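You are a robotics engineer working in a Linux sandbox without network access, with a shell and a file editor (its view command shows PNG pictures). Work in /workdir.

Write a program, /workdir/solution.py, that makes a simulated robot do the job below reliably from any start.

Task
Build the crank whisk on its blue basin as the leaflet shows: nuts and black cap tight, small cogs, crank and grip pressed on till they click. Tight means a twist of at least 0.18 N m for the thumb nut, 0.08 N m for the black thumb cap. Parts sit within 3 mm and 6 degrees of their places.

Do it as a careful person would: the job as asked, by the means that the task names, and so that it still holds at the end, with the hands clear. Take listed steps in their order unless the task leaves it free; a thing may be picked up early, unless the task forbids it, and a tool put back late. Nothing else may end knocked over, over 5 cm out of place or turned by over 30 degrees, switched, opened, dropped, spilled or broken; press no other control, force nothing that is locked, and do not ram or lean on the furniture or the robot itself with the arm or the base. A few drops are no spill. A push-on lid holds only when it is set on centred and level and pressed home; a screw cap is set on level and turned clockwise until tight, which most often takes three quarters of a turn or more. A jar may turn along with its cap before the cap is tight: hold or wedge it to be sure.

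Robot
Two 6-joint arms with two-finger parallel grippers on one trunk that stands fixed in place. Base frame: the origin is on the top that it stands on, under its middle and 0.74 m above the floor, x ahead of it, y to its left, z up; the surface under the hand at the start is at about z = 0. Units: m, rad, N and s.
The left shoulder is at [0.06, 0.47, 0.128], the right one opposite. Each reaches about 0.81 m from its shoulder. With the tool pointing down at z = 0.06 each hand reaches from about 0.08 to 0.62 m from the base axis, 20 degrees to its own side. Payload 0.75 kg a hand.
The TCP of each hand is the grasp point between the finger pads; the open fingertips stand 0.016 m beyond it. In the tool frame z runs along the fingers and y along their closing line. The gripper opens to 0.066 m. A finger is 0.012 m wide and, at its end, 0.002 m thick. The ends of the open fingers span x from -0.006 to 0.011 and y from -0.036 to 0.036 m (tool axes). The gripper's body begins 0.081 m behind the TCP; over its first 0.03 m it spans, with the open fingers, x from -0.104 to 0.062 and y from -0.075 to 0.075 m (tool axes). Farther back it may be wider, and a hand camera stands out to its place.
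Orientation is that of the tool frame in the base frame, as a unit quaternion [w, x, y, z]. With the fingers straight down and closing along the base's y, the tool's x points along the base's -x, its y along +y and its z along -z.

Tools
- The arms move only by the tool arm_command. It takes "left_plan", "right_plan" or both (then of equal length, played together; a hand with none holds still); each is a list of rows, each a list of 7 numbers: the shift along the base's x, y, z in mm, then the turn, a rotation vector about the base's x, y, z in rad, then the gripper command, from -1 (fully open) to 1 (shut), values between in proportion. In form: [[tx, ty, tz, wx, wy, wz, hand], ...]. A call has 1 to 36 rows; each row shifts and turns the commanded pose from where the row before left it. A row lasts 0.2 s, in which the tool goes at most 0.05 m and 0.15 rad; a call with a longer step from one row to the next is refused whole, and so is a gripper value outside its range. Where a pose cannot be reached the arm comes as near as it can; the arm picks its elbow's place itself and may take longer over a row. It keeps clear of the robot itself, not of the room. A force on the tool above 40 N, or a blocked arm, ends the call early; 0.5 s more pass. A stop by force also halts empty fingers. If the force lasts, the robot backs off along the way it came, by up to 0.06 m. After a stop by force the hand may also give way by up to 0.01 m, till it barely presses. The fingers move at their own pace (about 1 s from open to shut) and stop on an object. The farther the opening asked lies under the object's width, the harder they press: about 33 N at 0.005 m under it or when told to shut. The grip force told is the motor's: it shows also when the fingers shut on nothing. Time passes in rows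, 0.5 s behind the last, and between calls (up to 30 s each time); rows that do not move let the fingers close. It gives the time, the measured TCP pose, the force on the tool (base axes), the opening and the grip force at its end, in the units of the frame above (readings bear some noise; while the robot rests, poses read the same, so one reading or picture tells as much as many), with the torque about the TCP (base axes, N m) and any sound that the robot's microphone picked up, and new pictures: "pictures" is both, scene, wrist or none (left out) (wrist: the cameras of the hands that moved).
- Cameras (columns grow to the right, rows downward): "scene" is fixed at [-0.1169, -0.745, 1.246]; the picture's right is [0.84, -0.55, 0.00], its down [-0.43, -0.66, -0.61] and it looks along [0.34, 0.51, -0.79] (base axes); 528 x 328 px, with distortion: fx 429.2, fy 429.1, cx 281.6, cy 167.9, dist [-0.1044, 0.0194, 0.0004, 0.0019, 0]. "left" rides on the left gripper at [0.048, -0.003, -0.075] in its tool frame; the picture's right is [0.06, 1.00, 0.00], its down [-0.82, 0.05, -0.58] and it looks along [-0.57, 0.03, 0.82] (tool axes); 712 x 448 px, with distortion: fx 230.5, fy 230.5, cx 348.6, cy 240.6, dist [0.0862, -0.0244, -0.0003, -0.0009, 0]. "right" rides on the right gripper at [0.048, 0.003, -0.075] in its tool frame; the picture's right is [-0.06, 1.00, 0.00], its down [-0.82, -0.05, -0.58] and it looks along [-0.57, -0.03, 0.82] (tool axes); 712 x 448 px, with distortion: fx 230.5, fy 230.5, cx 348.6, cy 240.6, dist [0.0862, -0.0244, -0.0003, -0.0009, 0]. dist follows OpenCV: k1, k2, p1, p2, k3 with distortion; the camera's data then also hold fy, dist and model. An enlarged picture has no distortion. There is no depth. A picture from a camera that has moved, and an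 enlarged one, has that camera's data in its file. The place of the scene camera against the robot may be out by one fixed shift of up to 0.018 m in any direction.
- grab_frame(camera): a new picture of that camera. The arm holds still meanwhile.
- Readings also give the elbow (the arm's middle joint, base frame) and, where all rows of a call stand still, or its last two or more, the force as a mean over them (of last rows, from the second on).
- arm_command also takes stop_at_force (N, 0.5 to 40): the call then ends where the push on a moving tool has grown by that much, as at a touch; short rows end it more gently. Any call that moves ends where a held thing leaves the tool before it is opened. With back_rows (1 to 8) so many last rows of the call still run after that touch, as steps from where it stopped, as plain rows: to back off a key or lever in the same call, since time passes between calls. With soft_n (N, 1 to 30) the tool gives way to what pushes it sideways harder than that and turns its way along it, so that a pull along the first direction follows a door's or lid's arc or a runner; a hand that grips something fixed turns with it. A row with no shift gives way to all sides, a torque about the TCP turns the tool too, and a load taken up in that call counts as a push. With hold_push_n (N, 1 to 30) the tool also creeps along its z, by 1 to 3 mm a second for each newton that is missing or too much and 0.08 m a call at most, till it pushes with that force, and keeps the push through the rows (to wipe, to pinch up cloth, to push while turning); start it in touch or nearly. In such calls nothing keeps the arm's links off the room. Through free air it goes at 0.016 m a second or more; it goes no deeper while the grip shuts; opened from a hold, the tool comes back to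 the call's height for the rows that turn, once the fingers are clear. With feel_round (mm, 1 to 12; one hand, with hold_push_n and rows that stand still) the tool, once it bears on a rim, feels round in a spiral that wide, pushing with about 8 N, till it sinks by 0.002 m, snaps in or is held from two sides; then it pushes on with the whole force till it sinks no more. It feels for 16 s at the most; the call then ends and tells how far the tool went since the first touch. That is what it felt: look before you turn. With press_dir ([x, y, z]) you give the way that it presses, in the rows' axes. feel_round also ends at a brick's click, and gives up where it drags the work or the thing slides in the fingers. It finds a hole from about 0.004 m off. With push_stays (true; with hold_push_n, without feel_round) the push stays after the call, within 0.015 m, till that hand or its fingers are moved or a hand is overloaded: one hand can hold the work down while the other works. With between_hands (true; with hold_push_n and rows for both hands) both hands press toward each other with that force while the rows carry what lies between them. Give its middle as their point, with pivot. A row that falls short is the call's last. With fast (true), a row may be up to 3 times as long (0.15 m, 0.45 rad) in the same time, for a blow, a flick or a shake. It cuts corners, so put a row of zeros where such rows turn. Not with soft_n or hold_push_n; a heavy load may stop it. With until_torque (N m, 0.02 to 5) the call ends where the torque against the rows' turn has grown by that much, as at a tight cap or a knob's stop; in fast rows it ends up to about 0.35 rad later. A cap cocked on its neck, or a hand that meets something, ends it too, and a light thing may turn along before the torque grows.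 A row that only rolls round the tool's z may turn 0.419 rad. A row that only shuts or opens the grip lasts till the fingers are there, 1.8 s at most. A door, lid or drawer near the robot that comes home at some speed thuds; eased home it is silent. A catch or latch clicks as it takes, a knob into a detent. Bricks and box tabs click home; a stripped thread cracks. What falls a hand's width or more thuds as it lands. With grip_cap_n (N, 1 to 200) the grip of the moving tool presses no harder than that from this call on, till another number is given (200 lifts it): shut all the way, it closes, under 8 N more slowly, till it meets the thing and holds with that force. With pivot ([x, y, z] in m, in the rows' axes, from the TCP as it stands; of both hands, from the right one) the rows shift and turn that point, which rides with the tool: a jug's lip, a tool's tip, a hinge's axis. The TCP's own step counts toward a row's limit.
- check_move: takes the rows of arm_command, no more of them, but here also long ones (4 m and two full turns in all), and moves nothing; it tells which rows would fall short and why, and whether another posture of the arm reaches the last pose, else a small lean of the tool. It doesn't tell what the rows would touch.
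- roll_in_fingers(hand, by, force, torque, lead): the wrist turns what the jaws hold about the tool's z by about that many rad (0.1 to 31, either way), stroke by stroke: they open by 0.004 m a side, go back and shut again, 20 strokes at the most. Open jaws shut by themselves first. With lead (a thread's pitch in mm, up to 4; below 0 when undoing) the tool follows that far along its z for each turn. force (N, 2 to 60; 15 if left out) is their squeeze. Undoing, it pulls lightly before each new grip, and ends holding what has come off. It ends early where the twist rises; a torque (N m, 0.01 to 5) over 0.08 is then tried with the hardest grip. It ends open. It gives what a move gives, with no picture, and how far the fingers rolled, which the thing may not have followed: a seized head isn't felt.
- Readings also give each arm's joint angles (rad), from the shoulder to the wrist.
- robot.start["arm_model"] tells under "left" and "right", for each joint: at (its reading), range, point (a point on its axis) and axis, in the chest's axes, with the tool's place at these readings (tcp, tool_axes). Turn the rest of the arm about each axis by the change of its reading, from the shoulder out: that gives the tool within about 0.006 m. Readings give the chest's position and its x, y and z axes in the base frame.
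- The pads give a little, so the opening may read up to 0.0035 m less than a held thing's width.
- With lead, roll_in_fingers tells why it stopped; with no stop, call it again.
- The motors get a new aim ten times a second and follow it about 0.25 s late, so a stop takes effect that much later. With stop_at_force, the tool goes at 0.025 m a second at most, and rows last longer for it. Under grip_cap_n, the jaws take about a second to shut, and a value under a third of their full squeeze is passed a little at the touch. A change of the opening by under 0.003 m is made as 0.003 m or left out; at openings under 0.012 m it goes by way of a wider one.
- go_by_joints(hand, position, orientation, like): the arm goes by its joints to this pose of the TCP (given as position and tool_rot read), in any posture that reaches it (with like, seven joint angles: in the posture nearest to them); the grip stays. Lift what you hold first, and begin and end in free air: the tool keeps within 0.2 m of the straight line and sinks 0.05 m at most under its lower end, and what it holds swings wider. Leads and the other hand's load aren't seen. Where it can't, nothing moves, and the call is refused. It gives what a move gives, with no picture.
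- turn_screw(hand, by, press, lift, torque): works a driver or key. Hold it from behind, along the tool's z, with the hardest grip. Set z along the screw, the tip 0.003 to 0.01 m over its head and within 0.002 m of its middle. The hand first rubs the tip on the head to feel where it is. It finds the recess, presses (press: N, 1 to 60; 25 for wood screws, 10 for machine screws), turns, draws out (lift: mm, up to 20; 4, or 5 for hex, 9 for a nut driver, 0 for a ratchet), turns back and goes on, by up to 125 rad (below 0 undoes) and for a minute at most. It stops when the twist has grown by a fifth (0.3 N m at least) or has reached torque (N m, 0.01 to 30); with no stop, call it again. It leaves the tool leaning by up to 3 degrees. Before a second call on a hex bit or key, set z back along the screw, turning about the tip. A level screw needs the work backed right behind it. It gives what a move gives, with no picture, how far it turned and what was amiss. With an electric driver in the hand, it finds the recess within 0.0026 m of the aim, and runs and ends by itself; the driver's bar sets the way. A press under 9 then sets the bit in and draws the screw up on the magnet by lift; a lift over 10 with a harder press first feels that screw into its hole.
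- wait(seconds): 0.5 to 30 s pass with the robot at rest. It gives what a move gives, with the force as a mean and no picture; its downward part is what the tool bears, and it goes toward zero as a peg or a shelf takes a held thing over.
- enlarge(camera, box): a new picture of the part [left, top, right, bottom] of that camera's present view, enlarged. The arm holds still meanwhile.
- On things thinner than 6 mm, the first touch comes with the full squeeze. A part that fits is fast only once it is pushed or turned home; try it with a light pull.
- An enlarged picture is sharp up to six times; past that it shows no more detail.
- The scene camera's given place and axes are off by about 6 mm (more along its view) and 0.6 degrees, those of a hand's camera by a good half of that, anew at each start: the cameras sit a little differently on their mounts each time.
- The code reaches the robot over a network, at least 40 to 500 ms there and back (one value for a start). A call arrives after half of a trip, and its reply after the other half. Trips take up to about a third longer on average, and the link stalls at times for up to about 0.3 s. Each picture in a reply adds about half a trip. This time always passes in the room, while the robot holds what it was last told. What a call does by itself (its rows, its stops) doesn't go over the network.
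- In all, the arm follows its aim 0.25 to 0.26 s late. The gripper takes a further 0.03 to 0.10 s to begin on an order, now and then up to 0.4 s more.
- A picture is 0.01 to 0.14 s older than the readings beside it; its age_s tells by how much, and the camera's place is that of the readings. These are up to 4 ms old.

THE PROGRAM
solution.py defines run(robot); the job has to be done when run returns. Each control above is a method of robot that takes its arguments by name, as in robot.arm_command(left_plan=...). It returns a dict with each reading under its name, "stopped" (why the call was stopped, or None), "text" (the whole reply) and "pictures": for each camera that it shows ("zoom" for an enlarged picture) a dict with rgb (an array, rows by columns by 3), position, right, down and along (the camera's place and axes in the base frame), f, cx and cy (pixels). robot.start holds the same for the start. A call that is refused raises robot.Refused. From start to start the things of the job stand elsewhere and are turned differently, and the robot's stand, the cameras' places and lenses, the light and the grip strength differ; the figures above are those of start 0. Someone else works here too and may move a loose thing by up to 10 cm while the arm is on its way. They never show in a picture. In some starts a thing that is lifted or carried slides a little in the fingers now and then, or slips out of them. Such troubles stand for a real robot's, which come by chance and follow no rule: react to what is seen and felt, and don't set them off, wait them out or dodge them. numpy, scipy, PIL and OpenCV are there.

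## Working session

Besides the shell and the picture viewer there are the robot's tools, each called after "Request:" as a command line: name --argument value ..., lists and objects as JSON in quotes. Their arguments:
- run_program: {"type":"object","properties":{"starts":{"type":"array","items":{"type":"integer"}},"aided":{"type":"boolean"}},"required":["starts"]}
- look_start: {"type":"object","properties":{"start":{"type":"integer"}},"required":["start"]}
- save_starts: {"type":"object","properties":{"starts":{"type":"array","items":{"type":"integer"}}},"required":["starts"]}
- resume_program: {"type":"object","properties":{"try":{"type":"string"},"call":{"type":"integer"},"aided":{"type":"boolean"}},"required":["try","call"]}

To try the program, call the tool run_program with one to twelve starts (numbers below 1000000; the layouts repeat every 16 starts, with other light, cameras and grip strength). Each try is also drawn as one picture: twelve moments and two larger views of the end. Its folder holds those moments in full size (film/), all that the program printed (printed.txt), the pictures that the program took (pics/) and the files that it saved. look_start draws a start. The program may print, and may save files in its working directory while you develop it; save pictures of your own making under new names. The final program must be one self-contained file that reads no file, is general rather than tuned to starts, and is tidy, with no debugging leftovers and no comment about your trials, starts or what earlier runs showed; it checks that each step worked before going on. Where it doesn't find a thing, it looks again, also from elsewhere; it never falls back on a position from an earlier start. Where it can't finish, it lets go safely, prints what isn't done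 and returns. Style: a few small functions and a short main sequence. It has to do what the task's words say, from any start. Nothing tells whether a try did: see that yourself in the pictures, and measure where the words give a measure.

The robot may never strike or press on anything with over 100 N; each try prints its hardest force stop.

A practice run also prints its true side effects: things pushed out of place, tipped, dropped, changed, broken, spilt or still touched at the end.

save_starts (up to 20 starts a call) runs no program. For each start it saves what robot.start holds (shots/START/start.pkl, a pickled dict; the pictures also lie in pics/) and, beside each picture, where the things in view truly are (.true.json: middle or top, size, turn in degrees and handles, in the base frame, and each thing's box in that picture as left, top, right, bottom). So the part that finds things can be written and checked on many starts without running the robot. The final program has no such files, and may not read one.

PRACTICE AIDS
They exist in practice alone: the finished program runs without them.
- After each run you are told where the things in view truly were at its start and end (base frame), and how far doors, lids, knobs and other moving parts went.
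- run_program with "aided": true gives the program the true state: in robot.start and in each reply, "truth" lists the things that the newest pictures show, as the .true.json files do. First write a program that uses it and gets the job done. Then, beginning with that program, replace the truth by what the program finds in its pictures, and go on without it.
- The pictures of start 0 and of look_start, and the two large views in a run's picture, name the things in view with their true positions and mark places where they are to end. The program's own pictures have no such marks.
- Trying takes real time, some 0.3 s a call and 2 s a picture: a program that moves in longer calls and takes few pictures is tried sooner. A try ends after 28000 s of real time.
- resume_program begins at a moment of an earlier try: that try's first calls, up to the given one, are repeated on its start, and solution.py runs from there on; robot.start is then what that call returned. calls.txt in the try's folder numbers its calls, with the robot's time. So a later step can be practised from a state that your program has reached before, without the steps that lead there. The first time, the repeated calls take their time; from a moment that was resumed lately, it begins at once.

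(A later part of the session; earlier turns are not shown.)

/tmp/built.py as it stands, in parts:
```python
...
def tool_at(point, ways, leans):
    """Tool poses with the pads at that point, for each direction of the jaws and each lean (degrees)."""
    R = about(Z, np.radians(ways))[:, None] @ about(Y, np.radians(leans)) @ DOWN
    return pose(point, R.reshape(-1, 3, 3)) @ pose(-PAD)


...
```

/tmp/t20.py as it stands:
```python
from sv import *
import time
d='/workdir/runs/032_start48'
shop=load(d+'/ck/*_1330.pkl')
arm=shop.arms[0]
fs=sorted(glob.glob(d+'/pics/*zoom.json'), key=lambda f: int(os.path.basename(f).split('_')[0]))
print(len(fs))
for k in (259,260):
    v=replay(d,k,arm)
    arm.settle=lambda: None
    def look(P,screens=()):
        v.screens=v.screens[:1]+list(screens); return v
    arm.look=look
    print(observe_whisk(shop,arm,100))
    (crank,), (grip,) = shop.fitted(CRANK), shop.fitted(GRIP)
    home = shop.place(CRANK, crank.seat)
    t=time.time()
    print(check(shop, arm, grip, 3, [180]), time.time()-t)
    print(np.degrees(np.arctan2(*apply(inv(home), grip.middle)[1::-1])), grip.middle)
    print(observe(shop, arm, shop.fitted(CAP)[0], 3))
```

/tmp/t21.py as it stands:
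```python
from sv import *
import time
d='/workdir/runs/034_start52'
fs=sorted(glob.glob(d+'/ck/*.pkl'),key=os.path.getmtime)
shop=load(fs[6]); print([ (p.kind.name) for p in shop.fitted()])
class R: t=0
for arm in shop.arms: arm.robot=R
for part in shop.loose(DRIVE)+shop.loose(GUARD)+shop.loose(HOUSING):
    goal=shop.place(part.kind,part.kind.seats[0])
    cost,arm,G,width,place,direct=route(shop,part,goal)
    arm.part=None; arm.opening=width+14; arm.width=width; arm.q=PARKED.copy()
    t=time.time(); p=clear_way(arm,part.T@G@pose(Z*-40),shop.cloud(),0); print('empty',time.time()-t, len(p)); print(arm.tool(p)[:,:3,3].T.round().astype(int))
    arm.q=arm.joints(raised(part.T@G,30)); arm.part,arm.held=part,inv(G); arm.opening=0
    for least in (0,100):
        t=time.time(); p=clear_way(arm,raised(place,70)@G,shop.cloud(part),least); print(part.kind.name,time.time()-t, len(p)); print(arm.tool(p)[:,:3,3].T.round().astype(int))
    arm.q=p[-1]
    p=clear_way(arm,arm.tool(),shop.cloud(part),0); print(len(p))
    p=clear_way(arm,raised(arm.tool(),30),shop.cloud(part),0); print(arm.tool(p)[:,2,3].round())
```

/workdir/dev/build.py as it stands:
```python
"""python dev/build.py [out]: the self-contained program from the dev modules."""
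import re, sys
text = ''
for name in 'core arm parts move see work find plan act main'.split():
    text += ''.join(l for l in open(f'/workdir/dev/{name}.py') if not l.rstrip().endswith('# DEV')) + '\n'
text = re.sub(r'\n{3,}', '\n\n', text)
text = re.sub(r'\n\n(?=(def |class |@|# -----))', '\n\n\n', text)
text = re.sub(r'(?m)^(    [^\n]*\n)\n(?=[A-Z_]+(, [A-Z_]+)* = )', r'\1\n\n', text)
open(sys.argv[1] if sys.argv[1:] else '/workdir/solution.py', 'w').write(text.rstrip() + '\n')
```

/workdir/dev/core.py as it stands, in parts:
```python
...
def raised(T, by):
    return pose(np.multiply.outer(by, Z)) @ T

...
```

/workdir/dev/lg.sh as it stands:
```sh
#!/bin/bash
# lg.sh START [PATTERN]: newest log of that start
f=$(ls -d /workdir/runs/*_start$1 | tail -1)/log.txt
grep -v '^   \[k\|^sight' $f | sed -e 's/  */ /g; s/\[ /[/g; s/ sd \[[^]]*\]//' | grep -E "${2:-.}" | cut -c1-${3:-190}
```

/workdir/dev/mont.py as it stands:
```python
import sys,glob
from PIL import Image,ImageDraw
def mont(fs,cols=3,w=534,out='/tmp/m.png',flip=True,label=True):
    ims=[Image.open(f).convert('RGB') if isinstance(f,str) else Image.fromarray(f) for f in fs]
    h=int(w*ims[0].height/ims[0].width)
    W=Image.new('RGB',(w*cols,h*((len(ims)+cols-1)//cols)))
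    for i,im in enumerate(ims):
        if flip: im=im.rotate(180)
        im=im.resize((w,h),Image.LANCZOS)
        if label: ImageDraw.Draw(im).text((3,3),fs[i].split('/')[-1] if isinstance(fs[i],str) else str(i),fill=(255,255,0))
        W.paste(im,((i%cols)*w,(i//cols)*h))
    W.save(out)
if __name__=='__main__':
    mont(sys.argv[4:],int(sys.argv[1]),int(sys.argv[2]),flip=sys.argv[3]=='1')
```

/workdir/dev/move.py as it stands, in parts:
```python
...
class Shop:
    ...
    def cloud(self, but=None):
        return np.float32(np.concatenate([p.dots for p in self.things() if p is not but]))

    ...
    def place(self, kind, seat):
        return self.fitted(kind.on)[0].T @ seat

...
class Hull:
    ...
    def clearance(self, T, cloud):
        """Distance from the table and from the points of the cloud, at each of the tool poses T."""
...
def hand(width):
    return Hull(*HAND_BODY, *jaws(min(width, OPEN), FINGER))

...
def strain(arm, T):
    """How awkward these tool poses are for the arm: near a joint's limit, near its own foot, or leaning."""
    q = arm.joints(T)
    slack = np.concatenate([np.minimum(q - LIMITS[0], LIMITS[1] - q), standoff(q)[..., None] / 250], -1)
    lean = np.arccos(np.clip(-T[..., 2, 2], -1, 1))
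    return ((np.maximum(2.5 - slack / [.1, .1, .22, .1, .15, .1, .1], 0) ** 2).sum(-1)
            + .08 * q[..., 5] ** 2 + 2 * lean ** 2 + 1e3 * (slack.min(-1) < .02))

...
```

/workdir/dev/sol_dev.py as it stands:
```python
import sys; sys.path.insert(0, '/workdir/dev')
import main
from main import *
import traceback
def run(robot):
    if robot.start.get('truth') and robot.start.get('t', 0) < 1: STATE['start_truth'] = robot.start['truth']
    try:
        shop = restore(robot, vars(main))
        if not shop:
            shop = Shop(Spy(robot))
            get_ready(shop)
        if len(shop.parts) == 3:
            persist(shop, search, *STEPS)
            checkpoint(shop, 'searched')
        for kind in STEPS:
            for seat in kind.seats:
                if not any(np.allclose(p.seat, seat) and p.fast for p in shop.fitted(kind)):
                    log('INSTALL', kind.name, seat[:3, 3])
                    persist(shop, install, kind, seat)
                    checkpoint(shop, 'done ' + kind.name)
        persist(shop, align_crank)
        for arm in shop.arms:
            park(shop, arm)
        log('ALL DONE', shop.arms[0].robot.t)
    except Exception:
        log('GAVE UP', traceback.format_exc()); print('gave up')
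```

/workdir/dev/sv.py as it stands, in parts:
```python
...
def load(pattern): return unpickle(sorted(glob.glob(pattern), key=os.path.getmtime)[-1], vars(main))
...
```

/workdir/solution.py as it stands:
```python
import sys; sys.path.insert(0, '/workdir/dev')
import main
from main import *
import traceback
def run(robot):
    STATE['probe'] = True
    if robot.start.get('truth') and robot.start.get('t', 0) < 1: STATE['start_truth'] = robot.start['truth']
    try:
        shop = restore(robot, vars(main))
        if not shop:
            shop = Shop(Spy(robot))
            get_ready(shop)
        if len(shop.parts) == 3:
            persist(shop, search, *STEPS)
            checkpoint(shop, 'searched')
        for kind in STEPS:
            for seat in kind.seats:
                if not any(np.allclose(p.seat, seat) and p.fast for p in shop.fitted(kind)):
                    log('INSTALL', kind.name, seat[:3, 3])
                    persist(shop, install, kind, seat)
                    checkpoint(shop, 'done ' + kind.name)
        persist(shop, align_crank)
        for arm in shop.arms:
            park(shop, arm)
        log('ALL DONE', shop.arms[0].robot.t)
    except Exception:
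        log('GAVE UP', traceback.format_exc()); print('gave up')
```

```bash
cd /workdir && grep -h -E "route guard" runs/034_start5[23]/log.txt runs/032_*/log.txt | sed 's/  */ /g' | cut -c1-130 | head -14; cat > /tmp/t28.py <<'EOF'
from sv import *
shop=load('/workdir/runs/035_start77/ck/*.pkl')
shop.parts=[p for p in shop.parts if p.kind is not GUARD]
goal=shop.place(GUARD,GUARD.seats[0]); cloud=shop.cloud()
for arm in shop.arms:
  for w,way in ((11,90),(11,270),(30,180),(30,0)):
    L=np.arange(-30,31,7.5); T=goal@tool_at((51.5,0,21),[way],L)
    print(arm.side,w,way,'strain',np.maximum(strain(arm,T),strain(arm,raised(T,32))).round().astype(int),'free',hand(w+8).clearance(T,cloud).round().astype(int))
EOF
dev/py /tmp/t28.py
```

```text
 route guard 38.991 direct 1027.56 right take 1.868 put 1.683 left 35.44 G [ 0.61 -0. -0.79] 30.0 to [-233.12 153.45 0. ] [0. 0. 1
 route guard 35.662 direct 1027.312 right take 0.05 put 0.214 left 35.399 G [ 0. 0. -1.] 30.0 to [-313.75 -140. 0. ] [0. 0. 1.]
 route guard 41.22 direct 1028.979 right take 2.188 put 2.08 left 36.952 G [ 0.61 -0. -0.79] 30.0 to [-233.12 153.45 0. ] [0. 0. 1
 route guard 18.452 direct 18.452 left take 0.36 put 18.091 left 0.0 G [-0. -0.26 -0.97] 11.0 to [ 2.3 -1.64 100.17] [0. 0. 1.]
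 route guard 1028.376 direct 1028.376 right take 2.598 put 1025.778 left 0.0 G [ 0. 0.26 -0.97] 11.0 to [ 2.3 -1.64 100.17] [0. 0.
 route guard 0.79 direct 0.79 right take 0.437 put 0.353 left 0.0 G [-0.13 0. -0.99] 30.0 to [ 0.27 -2.74 99.87] [0. 0. 1.]
 route guard 38.272 direct 1028.623 right take 1.651 put 1.182 left 35.44 G [-0. -0.5 -0.87] 11.0 to [-206.25 200. 0. ] [0. 0. 1.]
 route guard 38.435 direct 1028.381 right take 1.813 put 1.182 left 35.44 G [-0. -0.5 -0.87] 11.0 to [-206.25 200. 0. ] [0. 0. 1.]
 route guard 1028.381 direct 1028.381 right take 1.65 put 1026.731 left 0.0 G [ 0. 0.26 -0.97] 11.0 to [ 1.93 0.16 99.92] [0. 0. 1
 route guard 17.582 direct 17.582 left take 0.279 put 17.303 left 0.0 G [-0. -0.26 -0.97] 11.0 to [ 1.93 0.16 99.92] [0. 0. 1.]
 route guard 0.898 direct 0.898 right take 0.417 put 0.481 left 0.0 G [-0.13 0. -0.99] 30.0 to [ 0.53 -0.3 100.78] [0. 0. 1.]
 route guard 17.76 direct 17.76 left take 2.288 put 15.472 left 0.0 G [-0. -0.26 -0.97] 11.0 to [ 0.5 -1.31 100.71] [0. 0. 1.]
 route guard 36.988 direct 1042.369 right take 0.133 put 0.001 left 36.853 G [ 0. 0. -1.] 11.0 to [-313.75 -160. 0. ] [0. 0. 1.]
 route guard 0.854 direct 0.854 right take 0.425 put 0.429 left 0.0 G [-0.13 0. -0.99] 30.0 to [-1.94 -0.9 99.66] [0. 0. 1.]
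left 11 90 strain [1021 1016 1013 1010 1009 1008 1008    4    1] free [-14 -10  -4  -1   0  -1  -2  -3  -5]
left 11 270 strain [   1    5 1007 1007 1008 1010 1012 1016 1020] free [ -4  -3  -2  -1   0  -1  -6 -11 -14]
left 30 180 strain [1016 1013 1011 1010 1008 1008 1008 1008 1007] free [ 11  11  12  12   7   1  -6 -11 -13]
left 30 0 strain [1008 1008 1008 1007 1008 1009 1011 1013 1016] free [-13 -10  -5   2   9  13  15  15  15]
right 11 90 strain [   1    0    0    0    2 1011 1014 1017 1021] free [-14 -10  -4  -1   0  -1  -2  -3  -5]
right 11 270 strain [1022 1018 1014    9    1    0    1    1    1] free [ -4  -3  -2  -1   0  -1  -6 -11 -14]
right 30 180 strain [1018 1015 1013    7    2    1    1    1    1] free [ 11  11  12  12   7   1  -6 -11 -13]
right 30 0 strain [   1    0    0    0    1    7 1012 1015 1018] free [-13 -10  -5   2   9  13  15  15  15]
```

```bash
cd /workdir && cp dev/sol_dev.py solution.py && dev/py /tmp/t20.py 2>&1 | tail -3 && dev/py /tmp/t21.py 2>&1 | tail -2 | cut -c1-150 && python dev/build.py /tmp/built.py && (cd /tmp && python -c "import built")
```

```text
None 0.36658811569213867
-116.64787649551538 [-49.17  24.73 184.12]
0.8295161631566922
17
[217. 217. 217. 217. 217. 217. 217. 217. 217. 217. 217. 217. 217. 217. 230. 243. 247.]
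```

Request:
run_program --starts '[94,95,89,88,81,82]' --aided true

```text
start 94: the program ran to its end; ended at 2235 s after 1627 calls; force stops 0; side effects: none; picture: runs/037_start94/film.png
truly, at the start (base frame, m): eared whisking basin middle [0.344, -0.004, 0.072], turned -90.0 degrees; whisk bridge middle [0.333, 0.296, 0.061], turned -90.0 degrees; wire beater middle [0.611, 0.027, 0.022], turned 92.0 degrees; wire beater middle [0.422, 0.273, 0.068], turned 87.0 degrees; splash guard middle [0.456, -0.229, 0.027], turned -90.0 degrees; splash guard middle [0.366, -0.229, 0.027], turned -90.0 degrees; drive cog middle [0.183, -0.098, 0.038], turned 104.0 degrees; cog housing middle [0.444, -0.417, 0.026], turned -76.0 degrees; small cog middle [0.151, 0.149, 0.012], turned -73.0 degrees; thumb nut middle [0.163, 0.337, 0.013], turned 77.0 degrees; small cog middle [0.216, -0.482, 0.013], turned 0.0 degrees; thumb nut middle [0.186, 0.213, 0.02], turned -126.0 degrees; crank arm middle [0.218, -0.341, 0.027], turned -137.0 degrees; black thumb cap middle [0.265, 0.137, 0.021], turned 172.0 degrees; crank grip middle [0.339, -0.362, 0.024], turned 142.0 degrees; whisk board middle [0.344, -0.004, 0.016], turned -90.0 degrees
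truly, at the end (base frame, m): eared whisking basin middle [0.347, -0.006, 0.072], turned -95.0 degrees; whisk bridge middle [0.347, -0.005, 0.144], turned -95.0 degrees; wire beater middle [0.351, 0.028, 0.08], turned 113.0 degrees; wire beater middle [0.344, -0.04, 0.08], turned 56.0 degrees; splash guard middle [0.293, -0.001, 0.115], turned 85.0 degrees; splash guard middle [0.402, -0.01, 0.115], turned -95.0 degrees; drive cog middle [0.347, -0.005, 0.143], turned 77.0 degrees; cog housing middle [0.348, -0.004, 0.131], turned 84.0 degrees; thumb nut middle [0.338, -0.103, 0.125], turned -69.0 degrees; thumb nut middle [0.357, 0.09, 0.125], turned -153.0 degrees; crank arm middle [0.345, -0.031, 0.172], turned -95.0 degrees; black thumb cap middle [0.347, -0.005, 0.179], turned 52.0 degrees; crank grip middle [0.342, -0.061, 0.185], turned -142.0 degrees

start 95: the program ran to its end; ended at 1174 s after 894 calls; force stops 0; side effects: cw cover is still touched; picture: runs/037_start95/film.png
truly, at the start (base frame, m): eared whisking basin middle [0.34, -0.004, 0.072], turned -91.0 degrees; whisk bridge middle [0.334, 0.296, 0.061], turned -91.0 degrees; wire beater middle [0.5, 0.142, 0.068], turned -58.0 degrees; wire beater middle [0.468, 0.267, 0.068], turned 88.0 degrees; splash guard middle [0.449, -0.23, 0.027], turned -91.0 degrees; splash guard middle [0.359, -0.229, 0.027], turned -91.0 degrees; drive cog middle [0.28, -0.353, 0.038], turned -134.0 degrees; cog housing middle [0.418, -0.378, 0.026], turned 34.0 degrees; small cog middle [0.184, -0.249, 0.022], turned 179.0 degrees; thumb nut middle [0.429, 0.361, 0.02], turned 44.0 degrees; small cog middle [0.163, -0.081, 0.016], turned -50.0 degrees; thumb nut middle [0.198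, 0.08, 0.02], turned 173.0 degrees; crank arm middle [0.282, -0.186, 0.027], turned -52.0 degrees; black thumb cap middle [0.247, 0.409, 0.021], turned -49.0 degrees; crank grip middle [0.382, -0.54, 0.012], turned 118.0 degrees; whisk board middle [0.34, -0.004, 0.016], turned -91.0 degrees
truly, at the end (base frame, m): eared whisking basin middle [0.341, -0.005, 0.072], turned -92.0 degrees; whisk bridge middle [0.342, -0.004, 0.144], turned -92.0 degrees; wire beater middle [0.34, -0.039, 0.08], turned -94.0 degrees; wire beater middle [0.342, 0.03, 0.08], turned 58.0 degrees; splash guard middle [0.45, -0.23, 0.027], turned -91.0 degrees; splash guard middle [0.36, -0.229, 0.027], turned -91.0 degrees; drive cog middle [0.342, -0.004, 0.143], turned 128.0 degrees; cog housing middle [0.28, -0.051, 0.296], turned 174.0 degrees; small cog middle [0.342, 0.03, 0.128], turned -7.0 degrees; thumb nut middle [0.344, 0.092, 0.125], turned -26.0 degrees; small cog middle [0.34, -0.038, 0.128], turned -99.0 degrees; thumb nut middle [0.337, -0.102, 0.125], turned 142.0 degrees; crank arm middle [0.282, -0.186, 0.027], turned -52.0 degrees; black thumb cap middle [0.247, 0.409, 0.021], turned -49.0 degrees; crank grip middle [0.382, -0.54, 0.012], turned 118.0 degrees; whisk board middle [0.34, -0.004, 0.016], turned -91.0 degrees
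gave up

start 89: the program ran to its end; ended at 2305 s after 1778 calls; force stops 12, the hardest at 40 N; side effects: cw guard0 is still touched; picture: runs/037_start89/film.png
truly, at the start (base frame, m): eared whisking basin middle [0.347, -0.013, 0.072], turned -90.0 degrees; whisk bridge middle [0.336, 0.286, 0.061], turned -90.0 degrees; wire beater middle [0.48, 0.149, 0.068], turned -43.0 degrees; wire beater middle [0.478, 0.277, 0.068], turned 150.0 degrees; splash guard middle [0.459, -0.238, 0.027], turned -90.0 degrees; splash guard middle [0.375, -0.283, 0.027], turned 101.0 degrees; drive cog middle [0.279, -0.332, 0.038], turned -63.0 degrees; cog housing middle [0.333, -0.445, 0.026], turned 154.0 degrees; small cog middle [0.234, -0.044, 0.022], turned 178.0 degrees; small cog middle [0.483, -0.396, 0.022], turned -121.0 degrees; thumb nut middle [0.233, 0.408, 0.02], turned -180.0 degrees; crank arm middle [0.21, -0.239, 0.027], turned 79.0 degrees; black thumb cap middle [0.187, 0.272, 0.021], turned -81.0 degrees; crank grip middle [0.231, -0.157, 0.024], turned -105.0 degrees; whisk board middle [0.347, -0.013, 0.016], turned -90.0 degrees; whisk leaflet middle [0.625, -0.27, 0.133], turned -90.0 degrees
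truly, at the end (base frame, m): eared whisking basin middle [0.346, -0.013, 0.072], turned -90.0 degrees; whisk bridge middle [0.345, -0.013, 0.144], turned 90.0 degrees; wire beater middle [0.346, -0.047, 0.08], turned -72.0 degrees; wire beater middle [0.346, 0.021, 0.08], turned 113.0 degrees; splash guard middle [0.398, -0.014, 0.144], turned -90.0 degrees; splash guard middle [0.399, -0.011, 0.115], turned -89.0 degrees; drive cog middle [0.345, -0.012, 0.143], turned 30.0 degrees; cog housing middle [0.344, -0.014, 0.131], turned 89.0 degrees; small cog middle [0.346, 0.021, 0.128], turned 29.0 degrees; thumb nut middle [0.347, -0.11, 0.125], turned -81.0 degrees; thumb nut middle [0.346, 0.084, 0.125], turned -107.0 degrees; crank arm middle [0.349, 0.013, 0.172], turned 83.0 degrees; black thumb cap middle [0.345, -0.013, 0.179], turned 180.0 degrees; crank grip middle [0.353, 0.043, 0.185], turned 142.0 degrees; whisk board middle [0.347, -0.013, 0.016], turned -90.0 degrees; whisk leaflet middle [0.625, -0.27, 0.133], turned -90.0 degrees
gave up

start 88: the program ran to its end; ended at 1491 s after 1032 calls; force stops 0; side effects: cw cover is still touched; picture: runs/037_start88/film.png
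truly, at the start (base frame, m): eared whisking basin middle [0.345, 0.0, 0.072], turned -90.0 degrees; whisk bridge middle [0.335, 0.3, 0.061], turned -90.0 degrees; wire beater middle [0.493, 0.021, 0.068], turned 142.0 degrees; wire beater middle [0.445, 0.377, 0.068], turned -23.0 degrees; splash guard middle [0.464, -0.265, 0.027], turned 80.0 degrees; splash guard middle [0.367, -0.225, 0.027], turned -90.0 degrees; drive cog middle [0.293, -0.158, 0.038], turned -9.0 degrees; cog housing middle [0.462, -0.474, 0.024], turned -85.0 degrees; small cog middle [0.154, -0.219, 0.013], turned 90.0 degrees; thumb nut middle [0.183, 0.371, 0.02], turned -151.0 degrees; small cog middle [0.207, -0.263, 0.022], turned 162.0 degrees; thumb nut middle [0.216, 0.232, 0.02], turned -136.0 degrees; crank arm middle [0.372, -0.413, 0.027], turned -140.0 degrees; black thumb cap middle [0.185, 0.286, 0.021], turned -109.0 degrees; crank grip middle [0.291, -0.433, 0.024], turned -57.0 degrees; whisk board middle [0.345, 0.0, 0.016], turned -90.0 degrees
truly, at the end (base frame, m): eared whisking basin middle [0.345, -0.004, 0.072], turned -92.0 degrees; whisk bridge middle [0.346, -0.005, 0.144], turned -92.0 degrees; wire beater middle [0.344, -0.038, 0.08], turned 165.0 degrees; splash guard middle [0.464, -0.266, 0.027], turned 80.0 degrees; splash guard middle [0.368, -0.225, 0.027], turned -90.0 degrees; drive cog middle [0.346, -0.005, 0.143], turned -8.0 degrees; cog housing middle [0.35, -0.091, 0.291], turned 173.0 degrees; thumb nut middle [0.341, -0.101, 0.125], turned -55.0 degrees; thumb nut middle [0.349, 0.093, 0.125], turned -127.0 degrees; crank arm middle [0.372, -0.413, 0.027], turned -140.0 degrees; black thumb cap middle [0.185, 0.286, 0.021], turned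 -109.0 degrees; crank grip middle [0.291, -0.434, 0.024], turned -57.0 degrees; whisk board middle [0.345, 0.0, 0.016], turned -90.0 degrees; whisk leaflet middle [0.625, -0.321, 0.133], turned -91.0 degrees
gave up

start 81: the program ran to its end; ended at 2207 s after 1422 calls; force stops 0; side effects: none; picture: runs/037_start81/film.png
truly, at the start (base frame, m): eared whisking basin middle [0.345, 0.0, 0.072], turned -90.0 degrees; whisk bridge middle [0.335, 0.3, 0.061], turned -90.0 degrees; wire beater middle [0.48, 0.186, 0.068], turned 29.0 degrees; wire beater middle [0.422, 0.367, 0.068], turned 119.0 degrees; splash guard middle [0.457, -0.225, 0.027], turned -90.0 degrees; splash guard middle [0.367, -0.225, 0.027], turned -90.0 degrees; drive cog middle [0.221, -0.24, 0.038], turned 47.0 degrees; cog housing middle [0.455, -0.39, 0.026], turned -90.0 degrees; small cog middle [0.168, 0.069, 0.016], turned 101.0 degrees; thumb nut middle [0.409, 0.164, 0.02], turned -129.0 degrees; small cog middle [0.2, 0.02, 0.022], turned -44.0 degrees; thumb nut middle [0.214, 0.146, 0.02], turned 127.0 degrees; crank arm middle [0.281, -0.349, 0.027], turned -164.0 degrees; black thumb cap middle [0.25, 0.423, 0.021], turned -78.0 degrees; crank grip middle [0.29, -0.425, 0.024], turned -16.0 degrees; whisk board middle [0.345, 0.0, 0.016], turned -90.0 degrees
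truly, at the end (base frame, m): eared whisking basin middle [0.348, 0.001, 0.072], turned -89.0 degrees; whisk bridge middle [0.349, 0.001, 0.144], turned -89.0 degrees; wire beater middle [0.348, 0.035, 0.08], turned 0.0 degrees; wire beater middle [0.349, -0.033, 0.08], turned 67.0 degrees; splash guard middle [0.404, 0.001, 0.115], turned -89.0 degrees; splash guard middle [0.293, 0.0, 0.115], turned 92.0 degrees; drive cog middle [0.349, 0.001, 0.143], turned -34.0 degrees; cog housing middle [0.348, 0.001, 0.131], turned -88.0 degrees; thumb nut middle [0.35, -0.096, 0.125], turned -108.0 degrees; thumb nut middle [0.347, 0.098, 0.125], turned 102.0 degrees; crank arm middle [0.35, -0.025, 0.172], turned -89.0 degrees; black thumb cap middle [0.349, 0.001, 0.179], turned 4.0 degrees; crank grip middle [0.35, -0.055, 0.185], turned -88.0 degrees

start 82: the program ran to its end; ended at 1971 s after 1348 calls; force stops 0; side effects: none; picture: runs/037_start82/film.png
truly, at the start (base frame, m): eared whisking basin middle [0.345, 0.05, 0.072], turned -90.0 degrees; whisk bridge middle [0.335, 0.35, 0.061], turned -90.0 degrees; wire beater middle [0.47, 0.219, 0.068], turned 6.0 degrees; wire beater middle [0.492, 0.338, 0.068], turned -115.0 degrees; splash guard middle [0.457, -0.175, 0.027], turned -90.0 degrees; splash guard middle [0.264, -0.215, 0.027], turned -65.0 degrees; drive cog middle [0.263, -0.429, 0.032], turned -6.0 degrees; cog housing middle [0.414, -0.33, 0.026], turned 58.0 degrees; small cog middle [0.326, -0.343, 0.022], turned 148.0 degrees; thumb nut middle [0.166, 0.249, 0.008], turned 165.0 degrees; small cog middle [0.218, 0.011, 0.022], turned -70.0 degrees; thumb nut middle [0.259, 0.438, 0.02], turned 59.0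 degrees; crank arm middle [0.162, -0.112, 0.019], turned 88.0 degrees; black thumb cap middle [0.41, 0.389, 0.021], turned -67.0 degrees; crank grip middle [0.232, -0.365, 0.024], turned -82.0 degrees; whisk board middle [0.345, 0.05, 0.016], turned -90.0 degrees
truly, at the end (base frame, m): eared whisking basin middle [0.345, 0.039, 0.072], turned -89.0 degrees; whisk bridge middle [0.345, 0.039, 0.144], turned -89.0 degrees; wire beater middle [0.345, 0.006, 0.08], turned -29.0 degrees; splash guard middle [0.4, 0.039, 0.115], turned -90.0 degrees; splash guard middle [0.292, 0.04, 0.115], turned 92.0 degrees; drive cog middle [0.345, 0.039, 0.143], turned -155.0 degrees; cog housing middle [0.345, 0.039, 0.131], turned -89.0 degrees; small cog middle [0.345, 0.006, 0.128], turned 85.0 degrees; thumb nut middle [0.343, 0.136, 0.125], turned 82.0 degrees; small cog middle [0.344, 0.073, 0.128], turned 102.0 degrees; thumb nut middle [0.347, -0.058, 0.125], turned 106.0 degrees; crank arm middle [0.346, 0.014, 0.172], turned -88.0 degrees; black thumb cap middle [0.345, 0.039, 0.179], turned 76.0 degrees; crank grip middle [0.347, -0.017, 0.185], turned -97.0 degrees
```

```bash
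cd /workdir; ls runs | tail -12; wc -l dev/*.py | tail -30
```

```text
035_start72
035_start73
035_start75
035_start77
035_start78
036_start78
037_start81
037_start82
037_start88
037_start89
037_start94
037_start95
   298 dev/act.py
    52 dev/aided.py
   197 dev/arm.py
    19 dev/armfit.py
     9 dev/build.py
    48 dev/bundle.py
   267 dev/core.py
    88 dev/dbg.py
    23 dev/ds.py
   161 dev/find.py
    30 dev/geo.py
    18 dev/kin.py
    11 dev/kk.py
    50 dev/lib.py
    72 dev/main.py
    14 dev/mont.py
   138 dev/move.py
   138 dev/parts.py
    83 dev/plan.py
    77 dev/see.py
    56 dev/shapes.py
    21 dev/sol_aided.py
    26 dev/sol_dev.py
    28 dev/sol_keepout.py
    33 dev/sol_survey.py
    15 dev/stats.py
    37 dev/sv.py
    39 dev/vis.py
   104 dev/work.py
  2152 total
```

```bash
cd /workdir; for s in 95 88 89 94 81 82; do echo "=== $s"; dev/lg.sh $s 'INSTALL|FAILED|GAVE UP|ALL DONE' 170 | head -50; done
```

```text
=== 95
INSTALL beater [0. -34. 12.]
INSTALL beater [0. 34. 12.]
INSTALL bridge [0. 0. 95.5]
INSTALL thumb nut [0. 97. 10.]
INSTALL thumb nut [0. -97. 10.]
INSTALL small cog [0. 34. 10.5]
INSTALL small cog [0. -34. 10.5]
INSTALL drive cog [0. 0. 10.]
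INSTALL housing [0. 0. 10.]
FAILED install Failed('the whisk is not where it was') 1093.6 call 845 
FAILED install Failed('the whisk is not to be seen') 1104.6 call 852 
FAILED install Failed('the whisk is not to be seen') 1112.8 call 859 
FAILED install Failed('the whisk is not to be seen') 1127.9 call 866 
FAILED install Failed('the whisk is not to be seen') 1135.8 call 873 
FAILED install Failed('the whisk is not to be seen') 1143.7 call 880 
FAILED install Failed('the whisk is not to be seen') 1158.5 call 887 
FAILED install Failed('the whisk is not to be seen') 1173.5 call 894 
GAVE UP Traceback (most recent call last):
=== 88
INSTALL beater [0. -34. 12.]
FAILED install Failed('the beater has slipped') 249.3 call 182 
FAILED install Failed('the beater has slipped') 306.9 call 216 
INSTALL beater [0. 34. 12.]
INSTALL bridge [0. 0. 95.5]
INSTALL thumb nut [0. 97. 10.]
FAILED install Failed('the thumb nut has slipped out') 558.3 call 436 
INSTALL thumb nut [0. -97. 10.]
INSTALL small cog [0. 34. 10.5]
INSTALL small cog [0. -34. 10.5]
INSTALL drive cog [0. 0. 10.]
INSTALL housing [0. 0. 10.]
FAILED install Failed('the housing has slipped') 1406.5 call 983 
FAILED install Failed('the whisk is not to be seen') 1417.3 call 990 
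FAILED install Failed('the whisk is not to be seen') 1426.6 call 997 
FAILED install Failed('the whisk is not to be seen') 1442.4 call 1004 
FAILED install Failed('the whisk is not to be seen') 1458.5 call 1011 
FAILED install Failed('the whisk is not to be seen') 1466.8 call 1018 
FAILED install Failed('the whisk is not to be seen') 1475.2 call 1025 
FAILED install Failed('the whisk is not to be seen') 1490.6 call 1032 
GAVE UP Traceback (most recent call last):
=== 89
INSTALL beater [0. -34. 12.]
INSTALL beater [0. 34. 12.]
INSTALL bridge [0. 0. 95.5]
INSTALL thumb nut [0. 97. 10.]
INSTALL thumb nut [0. -97. 10.]
INSTALL small cog [0. 34. 10.5]
INSTALL small cog [0. -34. 10.5]
INSTALL drive cog [0. 0. 10.]
INSTALL housing [0. 0. 10.]
INSTALL crank [0. 0. 50.]
INSTALL grip [54.7 0. 8.5]
INSTALL thumb cap [0. 0. 63.]
INSTALL guard [1. 0. 88.5]
FAILED install Failed('the guard is not in its place') 1655.2 call 1223 
FAILED install Failed('the guard does not go on') 1850.0 call 1392 
FAILED install Failed('the guard does not go on') 2052.4 call 1563 
FAILED install Failed('the whisk is not to be seen') 2063.8 call 1570 
FAILED install Failed('the whisk is not to be seen') 2078.5 call 1577 
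FAILED install Failed('the whisk is not to be seen') 2085.9 call 1584 
FAILED install Failed('the whisk is not to be seen') 2093.1 call 1591 
FAILED install Failed('the guard does not go on') 2305.2 call 1778 
GAVE UP Traceback (most recent call last):
=== 94
INSTALL beater [0. -34. 12.]
INSTALL beater [0. 34. 12.]
INSTALL bridge [0. 0. 95.5]
INSTALL thumb nut [0. 97. 10.]
INSTALL thumb nut [0. -97. 10.]
FAILED install Failed('the thumb nut lies otherwise than it seemed') 900.1 call 683 
INSTALL small cog [0. 34. 10.5]
FAILED install Failed('the small cog is not well in the hand') 1238.4 call 865 
INSTALL small cog [0. -34. 10.5]
INSTALL drive cog [0. 0. 10.]
INSTALL housing [0. 0. 10.]
INSTALL crank [0. 0. 50.]
INSTALL grip [54.7 0. 8.5]
INSTALL thumb cap [0. 0. 63.]
FAILED install Failed('the thumb cap is not where it was') 1756.4 call 1284 
INSTALL guard [1. 0. 88.5]
FAILED install Failed('the guard is not where it was') 2085.6 call 1501 
INSTALL guard [-1. 0. 88.5]
ALL DONE 2235.0
=== 81
INSTALL beater [0. -34. 12.]
INSTALL beater [0. 34. 12.]
INSTALL bridge [0. 0. 95.5]
INSTALL thumb nut [0. 97. 10.]
INSTALL thumb nut [0. -97. 10.]
INSTALL small cog [0. 34. 10.5]
INSTALL small cog [0. -34. 10.5]
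INSTALL drive cog [0. 0. 10.]
INSTALL housing [0. 0. 10.]
INSTALL crank [0. 0. 50.]
INSTALL grip [54.7 0. 8.5]
INSTALL thumb cap [0. 0. 63.]
INSTALL guard [1. 0. 88.5]
FAILED install Failed('the guard has slipped out') 1851.5 call 1186 
INSTALL guard [-1. 0. 88.5]
FAILED install Failed('the guard has slipped') 1967.5 call 1260 
FAILED align_crank Failed('the whisk is not where it was') 2101.7 call 1352 
ALL DONE 2207.1
=== 82
INSTALL beater [0. -34. 12.]
INSTALL beater [0. 34. 12.]
INSTALL bridge [0. 0. 95.5]
INSTALL thumb nut [0. 97. 10.]
INSTALL thumb nut [0. -97. 10.]
FAILED install Failed('the thumb nut has slipped out') 690.7 call 476 
FAILED install Failed('the whisk is not where it was') 1031.3 call 660 
INSTALL small cog [0. 34. 10.5]
INSTALL small cog [0. -34. 10.5]
INSTALL drive cog [0. 0. 10.]
INSTALL housing [0. 0. 10.]
INSTALL crank [0. 0. 50.]
FAILED install Failed('the crank is not where it was') 1406.3 call 958 
INSTALL grip [54.7 0. 8.5]
INSTALL thumb cap [0. 0. 63.]
INSTALL guard [1. 0. 88.5]
INSTALL guard [-1. 0. 88.5]
ALL DONE 1971.2
```

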